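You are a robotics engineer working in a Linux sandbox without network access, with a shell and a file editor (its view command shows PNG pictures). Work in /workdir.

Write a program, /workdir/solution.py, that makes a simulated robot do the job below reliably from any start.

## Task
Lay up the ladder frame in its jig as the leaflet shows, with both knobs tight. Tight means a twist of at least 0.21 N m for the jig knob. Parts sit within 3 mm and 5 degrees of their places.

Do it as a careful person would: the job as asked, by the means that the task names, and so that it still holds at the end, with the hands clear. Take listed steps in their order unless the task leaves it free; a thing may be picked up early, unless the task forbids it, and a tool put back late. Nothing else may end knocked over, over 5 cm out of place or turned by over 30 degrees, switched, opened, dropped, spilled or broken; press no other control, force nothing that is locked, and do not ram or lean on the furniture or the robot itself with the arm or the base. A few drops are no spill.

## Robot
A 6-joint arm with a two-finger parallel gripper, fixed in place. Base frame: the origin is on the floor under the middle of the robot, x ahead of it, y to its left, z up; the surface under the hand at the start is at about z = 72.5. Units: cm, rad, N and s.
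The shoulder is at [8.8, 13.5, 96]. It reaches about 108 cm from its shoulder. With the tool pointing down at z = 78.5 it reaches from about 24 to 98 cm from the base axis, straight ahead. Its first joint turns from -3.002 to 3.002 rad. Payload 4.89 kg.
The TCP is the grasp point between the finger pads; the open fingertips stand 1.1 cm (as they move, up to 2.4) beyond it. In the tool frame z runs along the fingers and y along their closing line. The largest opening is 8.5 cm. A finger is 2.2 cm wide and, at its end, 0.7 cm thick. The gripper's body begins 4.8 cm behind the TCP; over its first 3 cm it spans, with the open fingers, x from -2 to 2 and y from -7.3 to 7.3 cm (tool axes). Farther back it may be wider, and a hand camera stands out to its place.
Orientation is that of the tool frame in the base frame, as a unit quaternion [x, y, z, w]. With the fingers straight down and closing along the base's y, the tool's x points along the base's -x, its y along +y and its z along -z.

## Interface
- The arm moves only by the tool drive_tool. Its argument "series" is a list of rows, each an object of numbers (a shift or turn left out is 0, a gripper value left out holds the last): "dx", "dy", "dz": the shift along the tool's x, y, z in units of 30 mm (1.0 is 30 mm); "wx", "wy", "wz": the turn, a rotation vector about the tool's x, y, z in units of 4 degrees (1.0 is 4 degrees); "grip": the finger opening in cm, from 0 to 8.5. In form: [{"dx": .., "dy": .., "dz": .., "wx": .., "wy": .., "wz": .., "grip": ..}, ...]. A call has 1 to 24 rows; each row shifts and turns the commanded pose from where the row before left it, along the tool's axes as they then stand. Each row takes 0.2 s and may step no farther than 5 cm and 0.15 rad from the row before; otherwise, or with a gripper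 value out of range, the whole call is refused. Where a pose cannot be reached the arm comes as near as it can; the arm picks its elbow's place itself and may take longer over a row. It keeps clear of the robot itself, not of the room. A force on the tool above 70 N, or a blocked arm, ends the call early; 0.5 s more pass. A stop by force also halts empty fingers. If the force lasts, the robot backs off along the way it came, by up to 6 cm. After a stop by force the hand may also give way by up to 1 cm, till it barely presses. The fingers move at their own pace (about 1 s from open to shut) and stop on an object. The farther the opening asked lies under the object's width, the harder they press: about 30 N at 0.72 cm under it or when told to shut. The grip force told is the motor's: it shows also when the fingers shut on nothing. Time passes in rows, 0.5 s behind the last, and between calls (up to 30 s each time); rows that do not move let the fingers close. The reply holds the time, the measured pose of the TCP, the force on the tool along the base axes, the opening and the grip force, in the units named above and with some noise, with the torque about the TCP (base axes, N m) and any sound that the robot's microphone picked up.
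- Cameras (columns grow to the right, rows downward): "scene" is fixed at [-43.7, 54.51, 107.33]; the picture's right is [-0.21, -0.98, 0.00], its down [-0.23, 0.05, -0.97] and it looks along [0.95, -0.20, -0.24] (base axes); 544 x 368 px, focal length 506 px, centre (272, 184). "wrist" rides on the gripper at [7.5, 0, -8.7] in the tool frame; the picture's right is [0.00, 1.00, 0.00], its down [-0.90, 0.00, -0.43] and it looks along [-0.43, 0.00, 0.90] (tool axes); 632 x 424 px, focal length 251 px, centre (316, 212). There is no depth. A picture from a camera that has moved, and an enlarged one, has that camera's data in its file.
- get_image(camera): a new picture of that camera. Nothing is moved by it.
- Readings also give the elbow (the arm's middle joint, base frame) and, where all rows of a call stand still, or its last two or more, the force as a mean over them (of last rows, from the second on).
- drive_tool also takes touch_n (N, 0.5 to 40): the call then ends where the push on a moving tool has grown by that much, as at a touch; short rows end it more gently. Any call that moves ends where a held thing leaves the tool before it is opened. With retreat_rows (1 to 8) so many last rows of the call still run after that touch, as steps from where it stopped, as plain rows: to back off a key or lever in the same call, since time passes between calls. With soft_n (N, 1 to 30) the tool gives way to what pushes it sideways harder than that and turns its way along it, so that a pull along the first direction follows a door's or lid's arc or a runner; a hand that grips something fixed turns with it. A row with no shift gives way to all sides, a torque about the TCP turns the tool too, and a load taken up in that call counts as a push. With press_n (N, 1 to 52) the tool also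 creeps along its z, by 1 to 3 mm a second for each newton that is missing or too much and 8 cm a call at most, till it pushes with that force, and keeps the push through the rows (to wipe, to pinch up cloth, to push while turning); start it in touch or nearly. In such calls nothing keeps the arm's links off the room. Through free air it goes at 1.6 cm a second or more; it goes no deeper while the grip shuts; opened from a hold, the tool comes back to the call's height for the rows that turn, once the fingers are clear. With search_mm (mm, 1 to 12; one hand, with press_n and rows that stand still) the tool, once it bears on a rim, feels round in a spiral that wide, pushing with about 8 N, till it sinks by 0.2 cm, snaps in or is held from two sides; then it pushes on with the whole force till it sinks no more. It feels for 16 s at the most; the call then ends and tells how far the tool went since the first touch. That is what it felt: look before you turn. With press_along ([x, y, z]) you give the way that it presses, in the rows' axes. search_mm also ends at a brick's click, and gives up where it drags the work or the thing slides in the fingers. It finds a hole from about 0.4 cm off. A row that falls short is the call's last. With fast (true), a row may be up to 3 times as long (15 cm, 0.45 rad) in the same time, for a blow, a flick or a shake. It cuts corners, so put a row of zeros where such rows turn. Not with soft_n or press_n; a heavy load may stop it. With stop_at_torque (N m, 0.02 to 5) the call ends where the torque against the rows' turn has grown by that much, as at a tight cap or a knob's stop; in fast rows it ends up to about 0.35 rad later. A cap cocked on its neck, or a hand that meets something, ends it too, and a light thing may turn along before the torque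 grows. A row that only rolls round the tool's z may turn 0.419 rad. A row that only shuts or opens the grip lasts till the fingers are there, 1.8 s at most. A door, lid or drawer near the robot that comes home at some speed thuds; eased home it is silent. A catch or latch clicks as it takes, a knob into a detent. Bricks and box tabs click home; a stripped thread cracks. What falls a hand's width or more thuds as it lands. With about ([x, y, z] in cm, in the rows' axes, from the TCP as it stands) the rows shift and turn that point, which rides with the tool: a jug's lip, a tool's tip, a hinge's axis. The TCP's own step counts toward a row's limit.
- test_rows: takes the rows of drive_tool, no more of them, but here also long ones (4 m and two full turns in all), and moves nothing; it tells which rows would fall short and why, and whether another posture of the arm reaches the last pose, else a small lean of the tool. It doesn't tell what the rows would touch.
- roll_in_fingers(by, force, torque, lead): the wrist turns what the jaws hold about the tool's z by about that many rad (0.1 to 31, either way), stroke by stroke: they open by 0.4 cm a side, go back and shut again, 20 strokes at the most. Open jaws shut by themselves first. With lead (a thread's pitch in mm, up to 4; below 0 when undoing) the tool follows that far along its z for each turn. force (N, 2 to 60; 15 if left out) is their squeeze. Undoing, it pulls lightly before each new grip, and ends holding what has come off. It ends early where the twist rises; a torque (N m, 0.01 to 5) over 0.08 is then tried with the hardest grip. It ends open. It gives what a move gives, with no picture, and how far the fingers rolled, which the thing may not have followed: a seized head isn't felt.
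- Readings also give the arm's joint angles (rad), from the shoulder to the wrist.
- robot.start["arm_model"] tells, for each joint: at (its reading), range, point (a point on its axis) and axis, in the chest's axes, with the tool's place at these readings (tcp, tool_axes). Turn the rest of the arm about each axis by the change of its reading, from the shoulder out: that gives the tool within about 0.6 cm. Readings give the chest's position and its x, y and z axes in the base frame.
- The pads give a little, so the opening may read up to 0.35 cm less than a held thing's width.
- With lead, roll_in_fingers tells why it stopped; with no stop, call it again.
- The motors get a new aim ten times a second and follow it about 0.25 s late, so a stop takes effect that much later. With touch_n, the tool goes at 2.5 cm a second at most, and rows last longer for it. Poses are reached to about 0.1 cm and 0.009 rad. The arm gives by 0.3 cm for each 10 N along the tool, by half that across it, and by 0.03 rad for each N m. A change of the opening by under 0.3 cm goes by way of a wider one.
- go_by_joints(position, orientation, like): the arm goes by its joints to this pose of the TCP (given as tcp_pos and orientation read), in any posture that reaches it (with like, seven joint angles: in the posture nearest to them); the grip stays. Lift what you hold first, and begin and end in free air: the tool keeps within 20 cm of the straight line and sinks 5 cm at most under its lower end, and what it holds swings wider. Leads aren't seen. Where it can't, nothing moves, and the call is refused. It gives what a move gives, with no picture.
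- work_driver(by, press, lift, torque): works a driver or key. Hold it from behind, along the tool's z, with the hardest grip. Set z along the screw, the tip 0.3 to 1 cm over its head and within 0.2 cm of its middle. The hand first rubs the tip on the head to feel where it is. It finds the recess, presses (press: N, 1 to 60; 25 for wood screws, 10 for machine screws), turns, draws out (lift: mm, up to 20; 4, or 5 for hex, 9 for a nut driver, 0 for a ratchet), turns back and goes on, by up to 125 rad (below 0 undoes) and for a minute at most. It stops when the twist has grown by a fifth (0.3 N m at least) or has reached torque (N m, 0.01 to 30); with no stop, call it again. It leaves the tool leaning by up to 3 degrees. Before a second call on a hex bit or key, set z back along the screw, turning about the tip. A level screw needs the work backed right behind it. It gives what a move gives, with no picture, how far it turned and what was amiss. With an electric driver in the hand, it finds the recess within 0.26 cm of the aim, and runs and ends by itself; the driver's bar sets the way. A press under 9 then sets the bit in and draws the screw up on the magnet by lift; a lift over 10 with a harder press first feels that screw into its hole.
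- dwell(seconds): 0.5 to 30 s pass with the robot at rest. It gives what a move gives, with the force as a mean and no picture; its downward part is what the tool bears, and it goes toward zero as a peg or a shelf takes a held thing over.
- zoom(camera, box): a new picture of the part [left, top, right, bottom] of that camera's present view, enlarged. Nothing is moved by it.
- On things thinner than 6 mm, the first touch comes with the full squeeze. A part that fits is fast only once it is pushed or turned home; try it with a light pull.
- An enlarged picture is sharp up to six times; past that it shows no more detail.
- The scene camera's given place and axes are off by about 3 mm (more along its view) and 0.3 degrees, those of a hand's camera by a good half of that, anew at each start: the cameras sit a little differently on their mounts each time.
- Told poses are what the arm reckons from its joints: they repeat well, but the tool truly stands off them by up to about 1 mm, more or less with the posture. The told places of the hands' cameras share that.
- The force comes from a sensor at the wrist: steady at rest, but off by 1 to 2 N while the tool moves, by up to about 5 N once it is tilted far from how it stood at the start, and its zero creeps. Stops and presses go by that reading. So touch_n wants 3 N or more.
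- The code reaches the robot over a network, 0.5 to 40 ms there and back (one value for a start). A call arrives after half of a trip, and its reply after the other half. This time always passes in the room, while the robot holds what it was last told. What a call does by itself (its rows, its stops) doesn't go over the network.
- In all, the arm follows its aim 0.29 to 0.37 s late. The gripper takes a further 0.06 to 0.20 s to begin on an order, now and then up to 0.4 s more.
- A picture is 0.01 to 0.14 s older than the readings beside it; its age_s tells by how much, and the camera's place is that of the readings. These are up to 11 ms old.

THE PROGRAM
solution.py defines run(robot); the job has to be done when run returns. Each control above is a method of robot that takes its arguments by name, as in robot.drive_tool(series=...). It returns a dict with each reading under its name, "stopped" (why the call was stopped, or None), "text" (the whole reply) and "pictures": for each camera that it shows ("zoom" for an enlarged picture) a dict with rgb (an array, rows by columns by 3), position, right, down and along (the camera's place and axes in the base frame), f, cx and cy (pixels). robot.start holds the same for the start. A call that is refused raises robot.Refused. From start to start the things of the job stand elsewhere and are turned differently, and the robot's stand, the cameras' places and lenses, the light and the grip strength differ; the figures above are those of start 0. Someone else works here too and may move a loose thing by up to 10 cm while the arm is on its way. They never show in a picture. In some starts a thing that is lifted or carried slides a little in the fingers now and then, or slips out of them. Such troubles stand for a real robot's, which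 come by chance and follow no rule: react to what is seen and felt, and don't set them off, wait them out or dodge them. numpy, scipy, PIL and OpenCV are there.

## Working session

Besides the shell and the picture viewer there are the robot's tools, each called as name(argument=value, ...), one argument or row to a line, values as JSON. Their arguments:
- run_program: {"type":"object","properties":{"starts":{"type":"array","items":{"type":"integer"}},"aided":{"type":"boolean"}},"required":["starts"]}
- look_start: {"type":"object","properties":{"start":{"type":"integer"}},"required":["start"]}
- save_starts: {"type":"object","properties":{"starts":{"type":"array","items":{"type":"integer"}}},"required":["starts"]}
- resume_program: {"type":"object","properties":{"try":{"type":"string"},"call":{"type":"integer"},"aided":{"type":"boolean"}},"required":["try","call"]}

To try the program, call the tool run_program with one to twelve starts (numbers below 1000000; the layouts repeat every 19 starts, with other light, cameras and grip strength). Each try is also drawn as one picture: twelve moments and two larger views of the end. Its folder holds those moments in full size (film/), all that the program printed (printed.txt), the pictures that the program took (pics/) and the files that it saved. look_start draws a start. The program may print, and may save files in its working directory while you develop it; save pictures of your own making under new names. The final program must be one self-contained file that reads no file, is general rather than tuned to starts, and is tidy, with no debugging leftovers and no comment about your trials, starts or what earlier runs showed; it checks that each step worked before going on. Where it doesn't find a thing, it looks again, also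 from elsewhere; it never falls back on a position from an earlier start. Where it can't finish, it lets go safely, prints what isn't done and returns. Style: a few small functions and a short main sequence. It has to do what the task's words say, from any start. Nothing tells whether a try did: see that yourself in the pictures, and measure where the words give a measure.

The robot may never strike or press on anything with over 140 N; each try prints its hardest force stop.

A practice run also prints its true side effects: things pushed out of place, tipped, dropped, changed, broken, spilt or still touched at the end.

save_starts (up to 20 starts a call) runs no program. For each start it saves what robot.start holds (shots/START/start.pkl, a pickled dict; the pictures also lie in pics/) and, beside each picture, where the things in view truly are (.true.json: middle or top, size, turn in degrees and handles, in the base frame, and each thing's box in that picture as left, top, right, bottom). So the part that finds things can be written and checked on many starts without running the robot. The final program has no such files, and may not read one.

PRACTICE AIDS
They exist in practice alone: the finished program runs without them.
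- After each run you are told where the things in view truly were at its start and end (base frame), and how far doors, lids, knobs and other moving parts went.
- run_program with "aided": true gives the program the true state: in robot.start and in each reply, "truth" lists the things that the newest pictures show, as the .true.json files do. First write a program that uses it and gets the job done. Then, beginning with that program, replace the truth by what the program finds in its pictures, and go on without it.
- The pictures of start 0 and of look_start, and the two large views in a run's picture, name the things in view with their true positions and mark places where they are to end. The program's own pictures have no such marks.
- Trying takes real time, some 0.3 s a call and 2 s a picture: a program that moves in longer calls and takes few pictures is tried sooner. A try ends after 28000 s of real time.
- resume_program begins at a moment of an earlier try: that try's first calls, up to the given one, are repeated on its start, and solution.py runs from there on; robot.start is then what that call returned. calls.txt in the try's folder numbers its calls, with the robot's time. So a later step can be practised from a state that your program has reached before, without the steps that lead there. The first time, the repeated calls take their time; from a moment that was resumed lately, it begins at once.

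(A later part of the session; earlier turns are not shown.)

```bash
cd /workdir && cat src/a_geometry.py src/b_models.py src/c_vision.py
```

```text
"""Lay up the ladder frame in its jig. Lengths are in cm, angles in rad."""
from collections import Counter
from copy import copy
from dataclasses import dataclass, replace
from functools import cached_property, lru_cache
from itertools import chain, cycle, islice, product

import cv2
import numpy as np
from numpy.linalg import inv, norm
from scipy import fft
from scipy.spatial import ConvexHull
from scipy.spatial.transform import Rotation

BENCH = 72.45
PLATE = 3.6                  # the jig's plate over the bench
FRONT = -24                  # the bench's front edge, in the jig's frame
THREAD = 0.7                 # how high over its seat a knob meets the thread
TWIST = 0.32                 # N m, for the knobs
ACROSS = np.pi / 2
UP = np.array([0.0, 0.0, 1.0])
SIGNS = list(product((-1, 1), repeat=2))


class Trouble(Exception):
    """A step did not work."""


# ---------------------------------------------------------------- geometry

def pose(position=(0, 0, 0), turn=(0, 0, 0)):
    T = np.eye(4)
    T[:3, :3] = Rotation.from_rotvec(turn).as_matrix()
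    T[:3, 3] = position
    return T


def flat(x=0, y=0, z=0, yaw=0):
    return pose((x, y, z), (0, 0, yaw))


def twist_of(T):
    return np.r_[T[:3, 3], Rotation.from_matrix(T[:3, :3]).as_rotvec()]


def apply(T, points):
    return np.asarray(points, float) @ T[:3, :3].T + T[:3, 3]


def unit(v):
    return v / np.maximum(norm(v, axis=-1, keepdims=True), 1e-9)


def wrap(angle):
    return (angle + np.pi) % (2 * np.pi) - np.pi


def box(xs, ys, zs):
    return np.array(list(product(xs, ys, zs)), float)


def ring(radius, z, x=0, y=0):
    a = np.arange(32) * np.pi / 16
    return np.c_[x + radius * np.cos(a), y + radius * np.sin(a), np.full(32, z)]


def drum(radius, low, high, x=0, y=0):
    return np.r_[ring(radius, low, x, y), ring(radius, high, x, y)]


def oblong(x, y, z):
    return np.array([(-x, -y, z), (x, -y, z), (x, y, z), (-x, y, z)], float)


class Shape:
    """Convex solids, given by their corners, and the outlines of holes on their faces."""

    def __init__(self, solids, holes=(), spacing=0.3, shiny=False):
        self.solids, self.planes, edges = solids, [], []
        for corners in solids:
            hull = ConvexHull(corners)
            faces = hull.equations
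            self.planes.append(np.unique(faces.round(6), axis=0))
            for i, k in product(range(len(faces)), range(3)):
                j = hull.neighbors[i, k]
                if j > i and faces[i, :3] @ faces[j, :3] < 0.9999:
                    edges.append((*corners[np.delete(hull.simplices[i], k)], faces[i, :3], faces[j, :3]))
        for outline in holes:
            normal = unit(np.cross(outline[1] - outline[0], outline[2] - outline[1]))
            edges += [(a, b, normal, normal) for a, b in zip(outline, np.roll(outline, 1, axis=0))]
        samples = []
        for a, b, left, right in edges:
            count = max(1, round(norm(b - a) / spacing))
            samples += [(a + (b - a) * (k + 0.5) / count, (b - a) / count, left, right) for k in range(count)]
        self.points, self.along, self.left, self.right = np.array(samples).transpose(1, 0, 2)
        bend = np.sum(self.left * self.right, axis=1)
        self.sharp = (bend < 0.9) | (bend > 0.99999)
        self.streaks = shiny & (np.arange(len(samples)) % 4 == 0)
        self.corners = np.vstack(solids)
        self.middles = np.array([(s.min(axis=0) + s.max(axis=0)) / 2 for s in solids])
        self.cloud = self.points[self.sharp | (np.arange(len(samples)) % 5 == 0)]
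        body = (self.cloud @ self.planes[0][:, :3].T + self.planes[0][:, 3]).max(axis=1) < 0.01
        self.skin = np.r_[self.cloud[body], self.middles[:1]]
        self.radii = np.array([norm(np.ptp(s, axis=0)) / 2 for s in solids])

    def distance(self, points, within=3.0):
        """How far each point lies outside; never more than it truly does."""
        result = np.full(len(points), within)
        near = norm(points[:, None] - self.middles, axis=2) < self.radii + within
        for k in np.flatnonzero(near.any(axis=0)):
            planes, some = self.planes[k], near[:, k]
            result[some] = np.minimum(result[some], (points[some] @ planes[:, :3].T + planes[:, 3]).max(axis=1))
        return result

    def hides(self, points, eye, swell=-0.02):
        """Which points the solids hide from the eye."""
        result = np.zeros(len(points), bool)
        rays, offsets = unit(points - eye), self.middles - eye
        near = np.sum(offsets ** 2, axis=1) - (rays @ offsets.T) ** 2 < (self.radii + abs(swell)) ** 2
        for k in np.flatnonzero(near.any(axis=0)):
            planes, some = self.planes[k], near[:, k]
            height = points[some] @ planes[:, :3].T + planes[:, 3] - swell
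            slope = (eye - points[some]) @ planes[:, :3].T
            cross = -height / np.where(abs(slope) < 1e-9, 1e-9, slope)
            entry = np.where(slope <= -1e-9, cross, 0).max(axis=1, initial=0)
            leave = np.where(slope > -1e-9, cross, 1).min(axis=1, initial=1)
            result[some] |= (entry < leave) & (leave < 1)
        return result

    def seen_from(self, eye, streaks=False):
        """The indices of the edge points that show from there. Shiny round faces show streaks along their axis."""
        left = np.sum((eye - self.points) * self.left, axis=1) > 0
        right = np.sum((eye - self.points) * self.right, axis=1) > 0
        index = np.flatnonzero((left != right) | (left & (self.sharp | streaks & self.streaks)))
        return index[~self.hides(self.points[index], eye)]


@dataclass(eq=False)
class Thing:
    shape: Shape
    pose: np.ndarray
    kind: object = None
    score: float = 0.0

    @property
    def place(self):
        return self.pose[:3, 3]

    def gap_to(self, other):
        """About how far the two are apart; below zero they overlap."""
        return min(b.distance(apply(a.pose, a.shape.skin)).min() for a, b in ((self, other), (other, self)))

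    def distance(self, points):
        return self.shape.distance(apply(inv(self.pose), points))

    def hides(self, points, eye, swell=-0.02):
        back = inv(self.pose)
        return self.shape.hides(apply(back, points), apply(back, eye), swell)


# ---------------------------------------------------------------- the things of the job

@dataclass(eq=False)
class Kind:
    """A sort of thing. Its z is up as it sits in the jig, and its body stands on z = 0."""
    name: str
    shape: Shape
    tint: tuple              # its colour against the bench's: logarithms of red/green, blue/green and green
    seats: tuple = ()        # where it belongs, in the jig's frame
    holds: tuple = ()        # where it can be gripped: the axis that the fingers close along, and a box's spans
    tumbles: tuple = ()      # the turns that take it from upright to its other ways of resting

    @property
    def round(self):
        return self in (PIN, BUSH, KNOB)

    @property
    def proof(self):
        """The score from which a match counts."""
        return 0.44 if self in (PIN, BUSH) else 0.6

    @cached_property
    def body(self):
        """Its main solid, without what is sunk in a hole."""
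        return Shape(self.shape.solids[:1])

    @property
    def size(self):
        return np.ptp(self.shape.solids[0], axis=0)

    @property
    def stem(self):
        """How far it reaches below its body."""
        return -self.shape.corners[:, 2].min()

    @cached_property
    def spins(self):
        """The turns about its z that leave it as it is."""
        return [flat(yaw=yaw) for yaw in np.arange(0, 2 * np.pi, np.pi / 12 if self.round else np.pi)]

    @cached_property
    def likes(self):
        """All turns that leave it as it is: a bar is the same upside down."""
        flips = [np.eye(4)] + [pose((0, 0, self.size[2]), (np.pi, 0, 0))] * (not self.stem)
        return [spin @ flip for spin in self.spins for flip in flips]


def bar(name, length, height, holes, tint, seats):
    """A tube or a flat bar, with holes that go right through."""
    spans = (-length / 2, length / 2), (-1.25, 1.25), (0, height)
    holes = holes + [apply(pose((0, 0, height), (np.pi, 0, 0)), hole) for hole in holes]
    return Kind(name, Shape([box(*spans)], holes), tint, seats, [(1, spans), (2, spans)], [(ACROSS, 0, 0)] * bool(holes))


def turned(name, radius, height, chamfer, stem_radius, stem, bore, tint, seats, lean):
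    """A round part with a thinner stem below; lean is its angle when it lies."""
    body = np.r_[drum(radius, 0, height - chamfer), ring(radius - chamfer, height)]
    foot = np.r_[drum(stem_radius, 0.12 - stem, 0), ring(stem_radius - 0.12, -stem)]
    bores = [ring(bore, height), ring(bore, -stem)[::-1]] if bore else []
    holds = [(1, ((0, 0), (-radius, radius), (0, height - chamfer))),
             (1, ((0, 0), (-stem_radius, stem_radius), (0.2 - stem, -0.2))),
             (2, ((-0.35, 0.35), (-0.35, 0.35), (-stem, height)))]
    return Kind(name, Shape([body, foot], bores, shiny=name != 'knob'), tint, seats, holds, [(0, lean, 0), (0, np.pi, 0)])


def stop(face, thickness, middle, half_width, height):
    """A blue block with its chamfered face at x = face."""
    chamfer = face + np.sign(thickness) * 0.2
    ys = (middle - half_width, middle + half_width)
    return np.r_[box((face, face + thickness), ys, (0, height - 0.3)), box((chamfer, face + thickness), ys, [height])]


def jig_shape():
    quarter = [stop(16.06, 0.6, 7.25, 0.9, 1.4), stop(16.06, 0.5, 4.2, 0.6, 1.2), stop(13.44, -0.5, 4.2, 0.6, 1.2),
               stop(1.31, 0.5, 4.2, 0.6, 1.2), stop(5.94, -0.6, 11.2, 0.9, 1.4)[:, [1, 0, 2]]]
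    solids = [box((-18.5, 18.5), (-12, 12), (-1.6, 0))]
    solids += [block * (u, v, 1) for block in quarter for u, v in SIGNS]
    solids += [drum(0.4, 0, 5.15, 7.4 * u) for u in (-1, 1)]
    solids += [box((15.5 * u, 18.5 * u), (-12, 12), (-PLATE, -1.6)) for u in (-1, 1)]
    return Shape(solids, [ring(0.635, 0, 11.2 * u, 9.55 * v) for u, v in SIGNS], spacing=0.4)


def lug_shape():
    outline = [(2.1, 0), (2.1, 2.0), (1.51, 3.39), (0.73, 3.9)]
    plate = np.array([(s * x, t * 0.3, z) for x, z in outline for s, t in SIGNS])
    eyes = [apply(pose((0, 0.3 * s, 2.2), (-s * np.pi / 2, 0, 0)), ring(0.8, 0)) for s in (-1, 1)]
    return Shape([plate, box((-1.2, 1.2), (-0.3, 0.3), (-2.4, 0))], eyes, spacing=0.2)


PIN = turned('pin', 1.0, 3.6, 0.2, 0.595, 1.8, 0, (0.2, 0.08, 0.3), [flat(11.2 * u, 9.55 * v) for u, v in SIGNS], ACROSS)
RAIL = bar('rail', 32, 2.5, [ring(0.71, 2.5, 14.25 * s) for s in (-1, 1)], (0.22, 0.06, -0.3),
           [flat(0, 7.25 * v) for v in (1, -1)])
END_TUBE = bar('end tube', 11.88, 2.5, [oblong(1.26, 0.36, 2.5)], (0.22, 0.06, -0.3),
               [flat(14.75 * u, 0, 0, ACROSS) for u in (-1, 1)])
CROSS_TUBE = bar('cross tube', 11.88, 2.5, [], (0.17, 0.12, 0.4), [flat(0, 0, 0, ACROSS)])
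BUSH = turned('bush', 1.04, 1.3, 0, 0.64, 2.4, 0.4, (0.42, -0.55, 0),
              [flat(14.25 * u, 7.25 * v, 2.5) for u, v in SIGNS], 1.39)
LUG = Kind('lug', lug_shape(), (0.4, -0.75, 0.2), [flat(14.75 * u, 0, 2.5, ACROSS) for u in (-1, 1)],
           [(1, ((-1.2, 1.2), (-0.3, 0.3), (0.2, 3.6))), (0, ((-2.1, 2.1), (-0.3, 0.3), (0, 2))),
            (0, ((-1.2, 1.2), (-0.3, 0.3), (-2.4, -0.3)))], [(ACROSS, 0, 0)])
CLAMP = bar('clamp', 17.6, 1.2, [ring(0.45, 1.2)], (0.73, 0.03, -0.3), [flat(7.4 * u, 0, 2.5, ACROSS) for u in (-1, 1)])
KNOB = turned('knob', 1.585, 1.4, 0, 0.8, 0.4, 0.43, (0.16, 0.08, -1.0), [flat(7.4 * u, 0, 4.1) for u in (-1, 1)], ACROSS)
PARTS = PIN, RAIL, END_TUBE, CROSS_TUBE, BUSH, LUG, CLAMP, KNOB
JIG = Kind('jig', jig_shape(), (0.15, 0.17, 0.35))
RACK = Kind('rack', Shape([box((-14, 14), (-4.8, 4.8), (0, 3))],
                          [ring(0.63, 3, x, y) for x, y in product((-11, -6.5, -2, 2.5), (-2.5, 2.5))], 0.5),
            (0.37, -0.12, 0))
LEAFLET = Kind('leaflet', Shape([np.array([(x, y, z) for x in (-21, 21)
                                           for y, z in ((0, 0), (0, 0.45), (14.3, 26.5), (17, 0))])], spacing=0.5),
               (0.2, 0.1, 0.3))


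def fingertip(gap):
    """How far the fingers reach beyond the TCP."""
    return np.sqrt(5.75 ** 2 - (gap / 2 - 0.57) ** 2) - 3.3


@lru_cache(maxsize=None)
def gripper(gap):
    """The hand in the tool frame."""
    tip, y = fingertip(gap), gap / 2
    finger = [box((-1.1, 1.1), (y, y + 0.75), (tip - 3.75, tip)),
              box((-1.1, 1.1), (y + 0.6, y + 1.46), (tip - 3.3, tip - 0.55)),
              np.r_[box((-1.1, 1.1), (y + 0.3, y + 1.5), [tip - 3.3]), box((-2, 2), (y - 0.1, y + 3.1), [tip - 4.7]),
                    box((-2, 2), (0.8, 6.4), [-9.5])]]
    body = [box((-1.5, 1.5), (-2, 2), (-7, -4.8)), drum(3.9, -16, -7), box((-5.5, 10), (-2.2, 2.2), (-13, -9.2)), drum(5.0, -34, -16)]
    return Shape([solid * (1, s, 1) for solid in finger for s in (-1, 1)] + body, spacing=0.5)


# ---------------------------------------------------------------- measuring in pictures

class View:
    """A picture of the wrist camera, with the hand as it stood."""

    def __init__(self, picture, hand, lens):
        self.told = np.eye(4)
        self.told[:3] = np.array([picture[key] for key in ('right', 'down', 'along', 'position')]).T
        self.told = pose(self.told[:3, 3], twist_of(self.told)[3:])
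        self.hand, self.lens, self.f = hand, lens, picture['f']
        self.centre = np.array([picture['cx'], picture['cy']]) - 0.5
        self.size = np.array(picture['rgb'].shape[1::-1])
        self.image = cv2.GaussianBlur(np.sqrt(picture['rgb'].astype(np.float32)), (0, 0), 0.8)
        self.unexplained = np.ones(self.size[::-1], np.float32)

    def without(self, things):
        """The same view, in which the edges of these things do not count."""
        view, mask = copy(self), np.ones(self.size[::-1], np.uint8)
        for thing in things:
            points, pixels, normals, _ = self.outline(thing, things, True)
            scales = self.f / norm(points - self.camera[:3, 3], axis=1)
            if thing.kind is LEAFLET:
                mask &= cv2.resize(np.uint8(self.free_of(thing, 0)), self.size)
            for pixel, half, scale in zip(pixels, 0.2 * normals[:, ::-1] * (-1, 1), scales):
                ends = np.round([pixel - half * scale, pixel + half * scale]).astype(int)
                cv2.line(mask, *ends.tolist(), 0, max(2, int(0.16 * scale)))
        view.unexplained = mask.astype(np.float32)
        return view

    @property
    def camera(self):
        return self.told @ self.lens

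    @cached_property
    def rays(self):
        """The directions of every fourth pixel."""
        pixels = np.stack(np.meshgrid(*(np.arange(2, side, 4) for side in self.size)), axis=-1)
        return unit(np.dstack([(pixels - self.centre) / self.f, np.ones(pixels.shape[:2])]) @ self.camera[:3, :3].T)

    def free_of(self, thing, swell):
        eye = self.camera[:3, 3]
        return ~thing.hides(eye + 150 * self.rays.reshape(-1, 3), eye, swell).reshape(self.rays.shape[:2])

    @cached_property
    def worth(self):
        """How much each pixel tells of the bench: nothing where the hand is, little at a slant."""
        worth = (self.free_of(self.hand, 0.25) * np.maximum(-self.rays[..., 2], 0) ** 4).astype(np.float32)
        return cv2.resize(cv2.erode(worth, np.ones((3, 3)), borderValue=0), self.size)

    def merit(self, point):
        """How well the view shows that point."""
        if not self.shows(point):
            return 0
        column, row = self.project(point).astype(int)
        return np.sqrt(self.worth[row, column]) * self.f / norm(point - self.camera[:3, 3])

    def project(self, points):
        local = apply(inv(self.camera), points)
        return local[..., :2] / np.maximum(local[..., 2:], 0.01) * self.f + self.centre

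    def shows(self, points, margin=4):
        pixels = self.project(points)
        return np.all((pixels > margin) & (pixels < self.size - margin), axis=-1)

    def sample(self, pixels):
        return cv2.remap(self.image, pixels.astype(np.float32), None, cv2.INTER_CUBIC)

    def visible(self, points, others):
        """Which points are in the picture, with neither the hand nor the others before them."""
        shown, eye = self.shows(points), self.camera[:3, 3]
        for other in [self.hand, *others]:
            shown[shown] = ~other.hides(points[shown], eye, 0.12 if other is self.hand else -0.02)
        return shown

    def outline(self, thing, others, streaks=False):
        """The thing's visible edge points, their pixels, and the edges' normals and lengths in the picture."""
        index = thing.shape.seen_from(apply(inv(thing.pose), self.camera[:3, 3]), streaks)
        others = [other for other in others if other is not thing]
        index = index[self.visible(apply(thing.pose, thing.shape.points[index]), others)]
        points = apply(thing.pose, thing.shape.points[index])
        pixels = self.project(points)
        along = self.project(points + thing.shape.along[index] @ thing.pose[:3, :3].T) - pixels
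        return points, pixels, unit(along)[:, ::-1] * (1, -1), norm(along, axis=1)

    def slopes(self, pixels, normals, offsets):
        """How steeply the picture changes across the edges and along them, at these offsets."""
        along = normals[:, ::-1] * (-1, 1)
        line = pixels[:, None] + offsets[..., None] * normals[:, None]
        patch = [[self.sample(line + (a * along + n * normals)[:, None]) for n in (-0.5, 0.5)] for a in (-1, 1)]
        (a, b), (c, d) = patch
        return norm(b + d - a - c, axis=2) / 2, norm(c + d - a - b, axis=2) / 4

    def edges(self, thing, others, reach):
        """A row for each edge point: the point, the way that moves it across its edge, the miss,
        the width of the search and the weight."""
        points, pixels, normals, _ = self.outline(thing, others)
        if len(points) == 0:
            return np.zeros((0, 9))
        local = apply(inv(self.camera), points)
        scale = self.f / local[:, 2]
        steps = np.linspace(-1, 1, 21)
        span = np.maximum(reach * scale, 2.5)
        across, along = self.slopes(pixels, normals, span[:, None] * steps)
        strength = np.maximum(across - along, 0)
        peak = (across[:, 1:-1] >= across[:, 2:]) & (across[:, 1:-1] > across[:, :-2])
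        merit = peak * strength[:, 1:-1] / (strength[:, 1:-1] + 1.5) * np.exp(-steps[1:-1] ** 2)
        rows, best = np.arange(len(points)), merit.argmax(axis=1) + 1
        before, at, after = (across[rows, best + k] for k in (-1, 0, 1))
        fraction = np.clip(0.5 * (before - after) / np.minimum(before - 2 * at + after, -1e-6), -1, 1)
        miss = (steps[best] + 0.1 * fraction) * span / scale
        weight = peak[rows, best - 1] * np.tanh(strength[rows, best] / 0.4) ** 2 / (0.05 ** 2 + (1.5 / scale) ** 2)
        push = np.c_[normals, -np.sum(normals * local[:, :2], axis=1) / local[:, 2]] @ self.camera[:3, :3].T
        return np.c_[points, push, miss, span / scale, weight]


def rates(edges, frame):
    """How the misses change as the edge points shift and turn in the frame's axes."""
    points, push = edges[:, :3], edges[:, 3:6]
    return np.c_[push @ frame[:3, :3], np.cross(points - frame[:3, 3], push) @ frame[:3, :3]]


def best_step(J, edges, slack, offset):
    """Robust least squares: the step that removes the misses without straying far beyond the slack."""
    miss, span, weight = edges[:, 6:].T
    stiffness, step = np.diag(1 / np.square(slack)), np.zeros(len(slack))
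    for width in (0.6, 0.4, 0.25, 0.2, 0.2):
        weighted = J.T * weight / (1 + ((miss - J @ step) / (width * span)) ** 2)
        step = np.linalg.solve(weighted @ J + stiffness, weighted @ miss - stiffness @ offset)
    return step


def fit(thing, views, others=(), slack=(1, 1, 0.2, 0.01, 0.01, 0.3), axes=None, reaches=(0.6, 0.35, 0.2, 0.1, 0.06)):
    """Move the thing till its edges lie on those in the pictures; slack is how far it may be off."""
    frame, moved = np.eye(4) if axes is None else axes.copy(), np.zeros(6)
    for reach in reaches:
        frame[:3, 3] = thing.place
        edges = np.vstack([view.edges(thing, others, reach) for view in views])
        step = best_step(rates(edges, frame), edges, slack, moved)
        thing.pose = frame @ pose(step[:3], step[3:]) @ inv(frame) @ thing.pose
        moved += step
    thing.score = agreement(thing, views, others)
    return thing


def agreement(thing, views, others=()):
    """The share of the thing's visible edges that the pictures bear out."""
    found, length = 0.0, 2.0
    for view in views:
        points, pixels, normals, lengths = view.outline(thing, others, True)
        if len(points):
            scale = view.f / norm(points - view.camera[:3, 3], axis=1)
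            across, along = view.slopes(pixels, normals, np.maximum(0.05 * scale, 0.7)[:, None] * np.linspace(-1, 1, 5))
            marks = (across ** 2 / (across ** 2 + 6 * along ** 2 + 0.2 ** 2)).max(axis=1)
            marks *= 0.4 + 0.6 * view.unexplained[tuple(pixels.round().astype(int).T[::-1])]
            found, length = found + marks @ (lengths / scale), length + np.sum(lengths / scale)
    return float(found / length)


def calibrate(jig, views, lens):
    """Fit the jig's pose and the camera's error on its mount together."""
    slack, moved = [5, 5, 0.03, 0.002, 0.002, 0.3] + [0.2] * 3 + [0.004] * 3, np.zeros(12)
    for reach in (1.2, 0.9, 0.6, 0.4, 0.3, 0.2, 0.12, 0.08, 0.06):
        frame = pose(jig.place)
        edges = [view.edges(jig, (), reach) for view in views]
        J = np.vstack([np.c_[rates(rows, frame), -rates(rows, view.camera)] for rows, view in zip(edges, views)])
        step = best_step(J, np.vstack(edges), slack, moved)
        jig.pose = frame @ pose(step[:3], step[3:6]) @ inv(frame) @ jig.pose
        lens[:] = lens @ pose(step[6:9], step[9:])
        moved += step
    jig.score = agreement(jig, views)


def heading(T):
    return np.arctan2(T[1, 0], T[0, 0])
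```

```bash
cd /workdir && cat src/d_detect.py src/e_arm.py src/f_plan.py
```

```text
# ---------------------------------------------------------------- finding things

def tint_of(rooted):
    red, green, blue = np.moveaxis(np.log(rooted ** 2 + 8), -1, 0)
    return np.stack([red - green, blue - green, green], axis=-1)


def likeness(tint, kind):
    spread = np.array([0.12, 0.1, 0.4]) + 0.25 * np.abs(kind.tint)
    return np.exp(-0.5 * np.sum(((tint - kind.tint) / spread) ** 2, axis=-1))


def resting(kind, height):
    """The poses in which the part may rest on a surface at that height."""
    poses = [pose(turn=turn) for turn in [(0, 0, 0), *kind.tumbles]]
    return [flat(z=height - apply(T, kind.shape.corners)[:, 2].min()) @ T for T in poses]


def best_views(thing, views, count=5):
    return sorted(views, key=lambda view: -view.merit(thing.place))[:count]


def is_apart(thing, others):
    return all(thing.gap_to(other) > (-0.2 if other.kind is thing.kind else -0.45) for other in others)


def is_borne(thing, others, play):
    """Whether the thing is over the bench, and rests on it or against one of the others."""
    height = apply(thing.pose, thing.shape.corners)[:, 2].min() - BENCH
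    if height < -play or any(other.kind is JIG and apply(inv(other.pose), thing.place)[1] < FRONT - 2 for other in others):
        return False
    return height < play or any(thing.gap_to(other) < play for other in others if other.kind is not LEAFLET)


def refit(part, views, others):
    """The best of many fits of a part that may lean any way; one that rests level is preferred."""
    axis = part.pose[:3, 2 * part.kind.round]
    middle = flat(*apply(part.pose, part.shape.middles[0]), np.arctan2(axis[1], axis[0]))
    fits = [fit(replace(part), views, others, (1, 1, 0.5, 0.001, 0.001, 0.2))]
    fits[0].score += 0.03
    for tilt, roll in product(np.array([0, -1, 1, -2, 2]) * (0.15 if part.kind.size[0] > 5 else 0.3), (0, -0.4, 0.4)):
        guess = replace(part, pose=middle @ pose(turn=(roll, tilt, 0)) @ inv(middle) @ part.pose)
        fits.append(fit(guess, views, others, (1, 1, 1, 0.2, 0.2, 0.2), reaches=(1.0, 0.6, 0.35, 0.2, 0.1, 0.06)))
    fits.sort(key=lambda thing: -thing.score)
    return next((thing for thing in fits if is_apart(thing, others) and is_borne(thing, others, 0.35)), replace(part, score=0))


class Chart:
    """An area of the bench as the views show it from above, at any height, less the known things."""
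    CELL = 0.2

    def __init__(self, views, frame, size, known):
        self.views, self.known, self.levels = [view.without(known) for view in views], list(known), {}
        self.cells = [fft.next_fast_len(int(side / self.CELL)) for side in size]
        self.frame = frame @ flat(*(-self.CELL / 2 * np.array(self.cells)))
        tints = np.vstack([tint_of(view.image[:300:4, ::4]).reshape(-1, 3) for view in views])
        self.bench = np.median(tints[(tints[:, 0] < -0.08) & (tints[:, 1] < -0.02)], axis=0)

    def overhead(self, view, z):
        """The view laid on the level z, how much each cell of it is worth, and where its edges count."""
        local = (inv(view.camera) @ self.frame @ flat(z=z))[:3, [0, 1, 3]] * (self.CELL, self.CELL, 1)
        warp = np.array([[view.f, 0, view.centre[0]], [0, view.f, view.centre[1]], [0, 0, 1]]) @ local
        image, worth, new = (cv2.warpPerspective(layer, warp, self.cells, flags=cv2.INTER_LINEAR | cv2.WARP_INVERSE_MAP)
                             for layer in (view.image, view.worth, view.unexplained))
        shown = (worth[2::5, 2::5] > 0).astype(np.float32)
        rows, columns = np.nonzero(shown)
        points = apply(self.frame, np.c_[(5 * np.c_[columns, rows] + 2) * self.CELL, np.full(len(rows), z)])
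        for screen in self.known:
            if screen.kind not in PARTS:
                shown[rows, columns] *= ~screen.hides(points, view.camera[:3, 3], -0.3)
        return image, worth * cv2.resize(shown, self.cells), new

    def level(self, z):
        """The spectrum of the edges' doubled directions, and the tints, averaged over the views."""
        z = round(z * 2) / 2
        if z not in self.levels:
            edges, colours, cover = 0, 0, 0
            for view in self.views:
                image, worth, new = self.overhead(view, z)
                gx, gy = cv2.Sobel(image, -1, 1, 0), cv2.Sobel(image, -1, 0, 1)
                xx, yy, xy = (cv2.transform(term, np.ones((1, 3))) for term in (gx * gx, gy * gy, gx * gy))
                edges = edges + (xx - yy + 2j * xy) * (worth * new / (xx + yy + 12))
                colours, cover = colours + image * worth[..., None], cover + worth
            self.levels[z] = fft.fft2(edges / (cover + 0.1)), tint_of(colours / (cover[..., None] + 1e-6)) - self.bench
        return self.levels[z]

    def stamp(self, points, weights):
        """The spectrum with which a pattern of weighted points is matched."""
        stamp, cells = np.zeros(self.cells[::-1], np.complex64), np.round(points / self.CELL)
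        np.add.at(stamp, (cells.imag.astype(int) % len(stamp), cells.real.astype(int) % len(stamp.T)), weights)
        return fft.fft2(stamp).conj() / np.float32(abs(weights).sum())

    def guesses(self, kind, rest):
        """The poses, best first, at which outline and colour match a part that rests this way."""
        shape, eye = kind.shape, apply(inv(rest), (0, 0, 1000))
        index = shape.seen_from(eye, True)
        points, along = apply(rest, shape.points[index]), (shape.along[index] @ rest[:2, :3].T) @ (1, 1j)
        height = points[:, 2].min() if kind is LEAFLET else np.average(points[:, 2], weights=abs(along))
        keep = (abs(points[:, 2] - height) < 1.2) & (abs(along) > 0.01)
        outline, along = points[keep, :2] @ (1, 1j), along[keep]
        grid = box(*(np.arange(side.min(), side.max(), self.CELL) for side in points.T[:2]), [-1])
        inside = grid[shape.hides(apply(inv(rest), grid), eye, -0.12), :2] @ (1, 1j)
        upright = abs(rest[2, 2]) > 0.9
        span = np.pi if kind is not LEAFLET and (upright or not kind.stem) else 2 * np.pi
        turns = 1 if upright and kind.round else int(span * abs(outline).max() / 0.7) + 8
        edges, tints = self.level(height)
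        colours = fft.fft2(likeness(tints, kind).astype(np.float32))
        best, yaws = np.zeros((2, *self.cells[::-1]), np.float32)
        for yaw in np.arange(turns) * span / turns:
            spin = np.exp(1j * yaw)
            by_edges = fft.ifft2(edges * self.stamp(outline * spin, -(along * spin) ** 2 / abs(along))).real
            match = by_edges * (0.2 + fft.ifft2(colours * self.stamp(inside * spin, np.ones(len(inside)))).real)
            yaws[match > best] = yaw
            best = np.maximum(best, match)
        rows, columns = np.nonzero((best == cv2.dilate(best, np.ones((7, 7)))) & (best > 0.05))
        for r, c in sorted(zip(rows, columns), key=lambda cell: -best[cell])[:60]:
            yield Thing(shape, self.frame @ flat(c * self.CELL, r * self.CELL, 0, yaws[r, c]) @ rest, kind, best[r, c])

    def matches(self, kind, count, heights, places=()):
        """Where a thing of that kind may be: so many guesses for each way of resting, and the given places."""
        guesses = [Thing(kind.shape, T, kind) for T in places]
        for rest in (rest for height in heights for rest in resting(kind, height)):
            guesses += islice((guess for guess in self.guesses(kind, rest)
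                               if is_borne(guess, self.known, 0.7) and is_apart(guess, self.known)), count)
        for thing in guesses:
            views = best_views(thing, self.views)
            reaches = (3, 2, 1.2, 0.6, 0.3) if kind is LEAFLET else (0.6, 0.35, 0.2, 0.1)
            fit(thing, views, self.known, (2, 2, 0.003, 0.0003, 0.0003, 0.2), reaches=reaches)
            thing.score *= 0.4 + 0.6 * self.colour_match(thing, views)
        return guesses

    def colour_match(self, thing, views):
        """How well the thing's top has the colour of its kind, from 0 to 1."""
        corners = apply(thing.pose, thing.shape.solids[0])
        top = corners[corners[:, 2] > corners[:, 2].max() - 0.7]
        points = np.vstack([top + share * (top.mean(axis=0) - top) for share in (0.2, 0.35, 0.5)]) + 0.05 * UP
        marks = [np.zeros(1)]
        for view in views:
            shown = points[view.visible(points, self.known)]
            if len(shown):
                marks.append(likeness(tint_of(view.sample(view.project(shown)[None]))[0] - self.bench, thing.kind))
        return min(1.0, np.concatenate(marks).mean() / 0.5) if thing.kind is not LEAFLET else 1.0


# ---------------------------------------------------------------- the arm

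def tool_pose(position, yaw, pitch=0):
    """The fingers point down, leaning by pitch toward the heading yaw."""
    return flat(*position, yaw) @ pose(turn=(0, np.pi - pitch, 0))


def posture(T):
    """For a pose of the tool: how far the arm is stretched, and the angles of its first and last joint."""
    wrist = T[:3, 3] - 24.2 * T[:3, 2] - (6, 0, 96)
    first = np.arctan2(wrist[1], wrist[0]) - np.arcsin(min(1, 13.3 / norm(wrist[:2])))
    side = np.array([-np.sin(first), np.cos(first), 0])
    back = unit(np.cross(side, T[:3, 2]))
    return norm(wrist + 10 * back - 13.3 * side), first, np.arctan2(-T[:3, 1] @ back, T[:3, 0] @ back)


def reachable(T, spare=1.0):
    stretch, _, last = posture(T)
    return 20 < stretch < 81 - 1.5 * spare and abs(last) < 3.0 - 0.15 * spare


def lean_and_yaw(T):
    axis = np.cross(-UP, T[:3, 2])
    lean = unit(axis) * np.arctan2(norm(axis), -T[2, 2])
    y = Rotation.from_rotvec(-lean).apply(T[:3, 1])
    return lean, np.arctan2(-y[0], y[1])


def way(start, goal, step):
    """Poses along a straight line; the hand turns the way round that its last joint allows."""
    (lean0, yaw0), (lean1, yaw1) = lean_and_yaw(start), lean_and_yaw(goal)
    _, first, last = np.subtract(posture(goal), posture(start))
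    turn = first - last + wrap(yaw1 - yaw0 - first + last)
    shift = goal[:3, 3] - start[:3, 3]
    count = int(max(norm(shift) / step, np.hypot(turn, norm(lean1 - lean0)) / 0.13)) + 1
    return [pose(start[:3, 3] + t * shift, lean0 + t * (lean1 - lean0)) @ tool_pose((0, 0, 0), yaw0 + t * turn)
            for t in np.linspace(0, 1, count + 1)[1:]]


class Arm:
    def __init__(self, robot):
        self.robot, self.lens = robot, np.eye(4)
        self.note({**robot.start, 'stopped': None})

    def note(self, reply, aim=None):
        """Keep the readings. Rows count from the commanded pose, which is reckoned here and drawn to the measured."""
        self.reply, self.gap = reply, reply['finger_gap']
        self.pose = self.aim = pose(reply['tcp_pos'], Rotation.from_quat(reply['orientation']).as_rotvec())
        if aim is not None and not reply['stopped'] and norm(aim[:3, 3] - self.pose[:3, 3]) < 0.4:
            self.aim = aim @ pose(*np.split(twist_of(inv(aim) @ self.pose) / 2, 2))
        if 'left the tool' in (reply['stopped'] or ''):
            raise Trouble('the part slipped out of the fingers')
        return reply

    def follow(self, poses, **options):
        """Drive through the poses; false where the arm stopped early."""
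        for first in range(0, len(poses), 24):
            stretch, rows = poses[first:first + 24], []
            for before, after in zip([self.aim, *stretch], stretch):
                step = twist_of(inv(before) @ after) / np.repeat((3, np.radians(4)), 3)
                rows.append(dict(zip(('dx', 'dy', 'dz', 'wx', 'wy', 'wz'), step.tolist())))
            if self.note(self.robot.drive_tool(series=rows, **options), stretch[-1])['stopped']:
                return False
        return True

    def move(self, *goals, step=4.0):
        poses = [self.aim]
        for goal in goals:
            poses += way(poses[-1], goal, step)
        if not self.follow(poses[1:]):
            raise Trouble('the arm stopped: %s' % self.reply['stopped'])

    def feel(self, goal, force=5, step=0.4):
        """Move gently; false where the tool touched something on the way."""
        return self.follow(way(self.aim, goal, step), touch_n=force)

    def press(self, force, search):
        """Push straight down, feeling round so many mm for the way in."""
        down = (-UP @ self.pose[:3, :3]).tolist()
        self.note(self.robot.drive_tool(series=[{}] * 3, press_n=force, press_along=down, search_mm=search))

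    def grip(self, opening):
        self.note(self.robot.drive_tool(series=[{'grip': float(np.clip(opening, 0, 8.5))}]), self.aim)

    def hand(self):
        return Thing(gripper(round(self.gap, 1)), self.pose)

    def view(self):
        return View(self.robot.get_image(camera='wrist')['pictures']['wrist'], self.hand(), self.lens)

    def enlarge(self, view, points):
        """A closer picture of those of the points that the view shows."""
        pixels = view.project(points[view.shows(points)])
        if len(pixels) == 0:
            return []
        low, high = pixels.min(axis=0), pixels.max(axis=0)
        size = view.size * np.clip(1.3 * ((high - low) / view.size).max(), 0.25, 0.7)
        corner = np.clip((low + high - size) / 2, 0, view.size - size)
        reply = self.robot.zoom(camera='wrist', box=[int(k) for k in (*corner, *(corner + size))])
        return [View(reply['pictures']['zoom'], view.hand, self.lens)]


# ---------------------------------------------------------------- planning grasps

def raised(T, height):
    return flat(z=height) @ T


class Obstacles:
    def __init__(self, things):
        self.things = things
        self.cloud = np.vstack([apply(thing.pose, thing.shape.cloud) for thing in things] + [np.zeros((0, 3))])
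        self.middles = np.array([apply(thing.pose, thing.shape.corners.mean(axis=0)) for thing in things])
        self.radii = np.array([norm(np.ptp(thing.shape.corners, axis=0)) * 0.7 for thing in things])

    def room(self, shape, T, within=1.0):
        """How far a shape at that pose is from the obstacles, up to within."""
        corners = apply(T, shape.corners)
        low, high = corners.min(axis=0) - within, corners.max(axis=0) + within
        near = self.cloud[np.all((self.cloud > low) & (self.cloud < high), axis=1)]
        room = shape.distance(apply(inv(T), near), within).min(initial=within)
        for thing, middle, radius in zip(self.things, self.middles, self.radii):
            close = corners[norm(corners - middle, axis=1) < radius + within]
            if len(close):
                room = min(room, thing.shape.distance(apply(inv(thing.pose), close), within).min())
        return room

    def crowding(self, T, opening):
        """A cost for how tight it is for the hand to come down to that pose; infinite where it cannot."""
        hand = gripper(round(opening, 1))
        if not (reachable(T) and reachable(raised(T, 12), 0.5)) or apply(T, hand.corners)[:, 2].min() < BENCH + 0.18:
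            return np.inf
        if self.room(hand, T) < 0.14:
            return np.inf
        room = min(self.room(hand, raised(T, height)) for height in (0.7, 3))
        return np.inf if room < 0.14 else 1.5 * (1 - room) ** 2


@dataclass
class Grasp:
    tool: np.ndarray             # in the part's frame
    width: float
    cost: float = 0.0
    offset: float = 0.0          # how far from the part's middle it holds
    opening: float = 0.0
    slide: np.ndarray = None     # the shift that frees the part before it is lifted


def grasps_on(kind, hold, up):
    """The grasps on one hold of a part that lies with this direction upward."""
    axis, spans = hold
    y, width = np.eye(3)[axis], np.ptp(spans[axis])
    level = pose(np.mean(spans, axis=1))
    level[:3, :3] = np.c_[unit(np.cross(y, up)), y, unit(up - y * up[axis])]
    steps = [np.linspace(*span, int(np.ptp(span) / 0.2) + 1) for span in spans]
    steps[axis] = [np.mean(spans[axis])]
    face, middle, corners = (apply(inv(level), points) for points in (box(*steps), kind.shape.middles[0], kind.shape.corners))
    length = face[:, 0].max()
    xs = np.arange(0, length + 0.9, 0.4 if length < 2.5 else 1.5)
    for pitch, x in product(np.arange(-6, 7) * 0.15, np.unique([-xs, xs])):
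        near = face[abs(face[:, 0] - x) < 3]
        floor = (corners if length < 2.5 else near)[:, 2].min() + 0.22
        for z in np.unique(np.maximum(floor, np.arange(near[:, 2].min() - 0.95, near[:, 2].max(), 0.4))):
            tip = tool_pose((x, 0, z + 1.1 * abs(np.sin(pitch))), 0, pitch)
            on_pad = (near - tip[:3, 3]) @ tip[:3, :3]
            bite = np.minimum(1.1 - abs(on_pad[:, 0]), -on_pad[:, 2])
            depth = -on_pad[bite > 0, 2].min(initial=0)
            if bite.max() > 0.22 and depth < 3:
                offset = abs(near[bite > 0, 0].mean() - middle[0])
                cost = abs(pitch) + 0.25 * offset + 1.5 * max(0, 1 - bite.max()) ** 2 + 0.25 * abs(depth - 1.7)
                yield Grasp(level @ tip @ flat(z=-fingertip(width)), width, cost + 0.5 * (hold is not kind.holds[0]), offset)


def grasps_of(part):
    """All grasps on a part as it lies, cheapest first; each with its likes from other sides."""
    kind, up, grasps = part.kind, part.pose[2, :3], []
    upright = up[2] > 0.97
    start = flat(yaw=np.arctan2(up[1], up[0]) * (kind.round and not upright))
    for hold in kind.holds:
        if abs(up @ start[:3, hold[0]]) < 0.65:
            skews = (0, -0.17, 0.17) if kind.round and hold[0] == 2 else (0,)
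            options = product(grasps_on(kind, hold, up @ start[:3, :3]), [0] if upright else [0, np.pi], skews)
            grasps += [replace(grasp, tool=start @ grasp.tool @ flat(yaw=half + skew), cost=grasp.cost + 5 * abs(skew))
                       for grasp, half, skew in options]
    for grasp in sorted(grasps, key=lambda grasp: grasp.cost):
        tools = [spin @ grasp.tool for spin in kind.spins]
        down = up @ grasp.tool[:3, 2]
        yield [replace(grasp, tool=tool) for tool in tools if up @ tool[:3, 2] < min(-0.55, down + 0.1)]


def placing(kind, grasp, seat, obstacles):
    """The cost and the pose in which the gripped part is best let go at its seat.
    A bush or a lug may be let go a little short of it, to slide home."""
    best = np.inf, None
    if grasp.offset > 2 or kind is KNOB and (grasp.tool[2, 2] > -0.99 or norm(grasp.tool[:2, 3]) > 0.3):
        return best
    hand = gripper(round(grasp.width + 0.9, 1)).corners
    for short, like in product((0, 0.5, 1.0) if kind in (BUSH, LUG) else (0,), kind.likes):
        goal = raised(seat @ like, short + THREAD * (kind is KNOB))
        T = goal @ grasp.tool
        if T[2, 2] < -0.55 and apply(like @ grasp.tool, hand)[:, 2].min() + short > 0.1:
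            cost = short + 0.1 * abs(posture(T)[2]) + 0.3 * max(0, posture(T)[0] - 76)
            if cost < best[0]:
                best = min(best, (cost + obstacles.crowding(T, grasp.width + 0.9), goal), key=lambda pair: pair[0])
    return best


def laying(kind, grasp):
    """The most upright way in which the gripped part can be laid on the bench, and its rank.
    A squat part may be let go on its edge, to tip the rest of the way."""
    for rank, rest in enumerate(resting(kind, BENCH)):
        lie = min((rest @ like for like in kind.likes), key=lambda lie: (lie @ grasp.tool)[2, 2])
        lean = lean_and_yaw(lie @ grasp.tool)[0]
        excess = max(0, norm(lean) - 1.0)
        if excess <= (0.6 if rank == 0 and kind.stem < 1 else 0):
            lie = pose(turn=-excess * unit(lean)) @ lie
            lie[:3, 3] = 0, 0, BENCH - (kind.shape.corners @ lie[2, :3]).min()
            hand = apply(lie @ grasp.tool, gripper(round(grasp.width + 0.9, 1)).corners)
            return rank + excess, raised(lie, max(0, BENCH + 0.2 - hand[:, 2].min()))
    return np.inf, None


def freeing_slides(part, obstacles):
    """The level shifts, shortest first, after which the part can be lifted."""
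    body = part.kind.body if part.pose[2, 2] > 0.9 else part.shape
    now = min(0.1, obstacles.room(body, raised(part.pose, 0.3)) - 0.08)
    for length, angle in [(0, 0), *product((0.6, 1.2, 2, 3, 4.5), np.arange(12) * np.pi / 6)]:
        shift = flat(length * np.cos(angle), length * np.sin(angle))
        stages = [raised(pose(shift[:3, 3] / 2), 0.3)] + [raised(shift, height) for height in (0.3, 1, 2, 3, 4.5)]
        rooms = (obstacles.room(body, stage @ part.pose) for stage in stages)
        if all(room > (now if k < 2 or length == 0 else 0.3) for k, room in enumerate(rooms)):
            yield shift


def picking(part, obstacles, further_cost):
    """The cheapest grasp with which the part can be taken from where it lies, or None."""
    best, least, itself = None, np.inf, Obstacles([part])
    slides = list(islice(freeing_slides(part, obstacles), 8))
    for likes in filter(None, grasps_of(part) if slides else ()):
        if likes[0].cost > least:
            break
        if itself.room(gripper(round(likes[0].width + 0.4, 1)), part.pose @ likes[0].tool) < 0:
            continue
        extra = None
        for grasp, margin in product(likes, (0.7, 0.3)):
            T, cost = part.pose @ grasp.tool, grasp.cost + (0.7 - margin)
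            cost += 0.05 * abs(posture(T)[2]) + abs(T[2, 1])
            if cost + (extra or 0) < least:
                cost += obstacles.crowding(T, grasp.width + 2 * margin)
            if cost + (extra or 0) < least and obstacles.crowding(T, grasp.width) < np.inf:
                extra = further_cost(grasp) if extra is None else extra
                slide = next((shift for shift in slides if obstacles.crowding(shift @ T, grasp.width) < np.inf), None)
                if slide is not None and cost + extra < least:
                    least = cost + extra
                    best = replace(grasp, cost=least, opening=grasp.width + 2 * margin, slide=slide)
    return best


def plan_transfer(part, seat, things):
    """A grasp that serves both to take the part and to seat it, or None."""
    obstacles = Obstacles([thing for thing in things if thing is not part])
    return picking(part, obstacles, lambda grasp: placing(part.kind, grasp, seat, obstacles)[0])


def plan_lift(part, things):
    """A grasp with which the part can be taken and laid on the bench, or None."""
    obstacles = Obstacles([thing for thing in things if thing is not part])
    return picking(part, obstacles, lambda grasp: 2 * laying(part.kind, grasp)[0] if grasp.offset < 8.5 else np.inf)


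def parking(part, grasp, jig, things):
    """Another, free place on the bench for the gripped part, well within reach. A lying one points across the arm."""
    obstacles, lie = Obstacles([thing for thing in things if thing is not part]), laying(part.kind, grasp)[1]
    spots = [apply(jig.pose, (u, v, 0))[:2] for u, v in product(range(-48, 49, 3), range(-18, 19, 3))]
    options = [(0.2 * norm(spot - part.place[:2]) + 2 * max(0, norm(spot) - 70, 45 - norm(spot)) - 5 * room, room, spot)
               for room, spot in product((6, 4, 2.5, 1.5), spots) if lie is not None and norm(spot - part.place[:2]) > 4]
    for _, room, spot in sorted(options, key=lambda option: option[0]):
        goals = [flat(*spot, 0, yaw) @ lie for yaw in np.arange(12) * np.pi / 6]
        goals.sort(key=lambda goal: abs(goal[:2, 2] @ unit(spot)) * 4 + norm(twist_of(inv(part.pose) @ goal)[3:]))
        for goal in goals[:8]:
            on_bench = apply(inv(jig.pose) @ goal, part.shape.corners)[:, 1].min() > FRONT + 2 + room
            if on_bench and obstacles.room(part.shape, goal, room) >= room:
                if obstacles.crowding(goal @ grasp.tool, grasp.width + 0.9) < 0.1:
                    return goal
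    raise Trouble('no free place for the %s' % part.kind.name)
```

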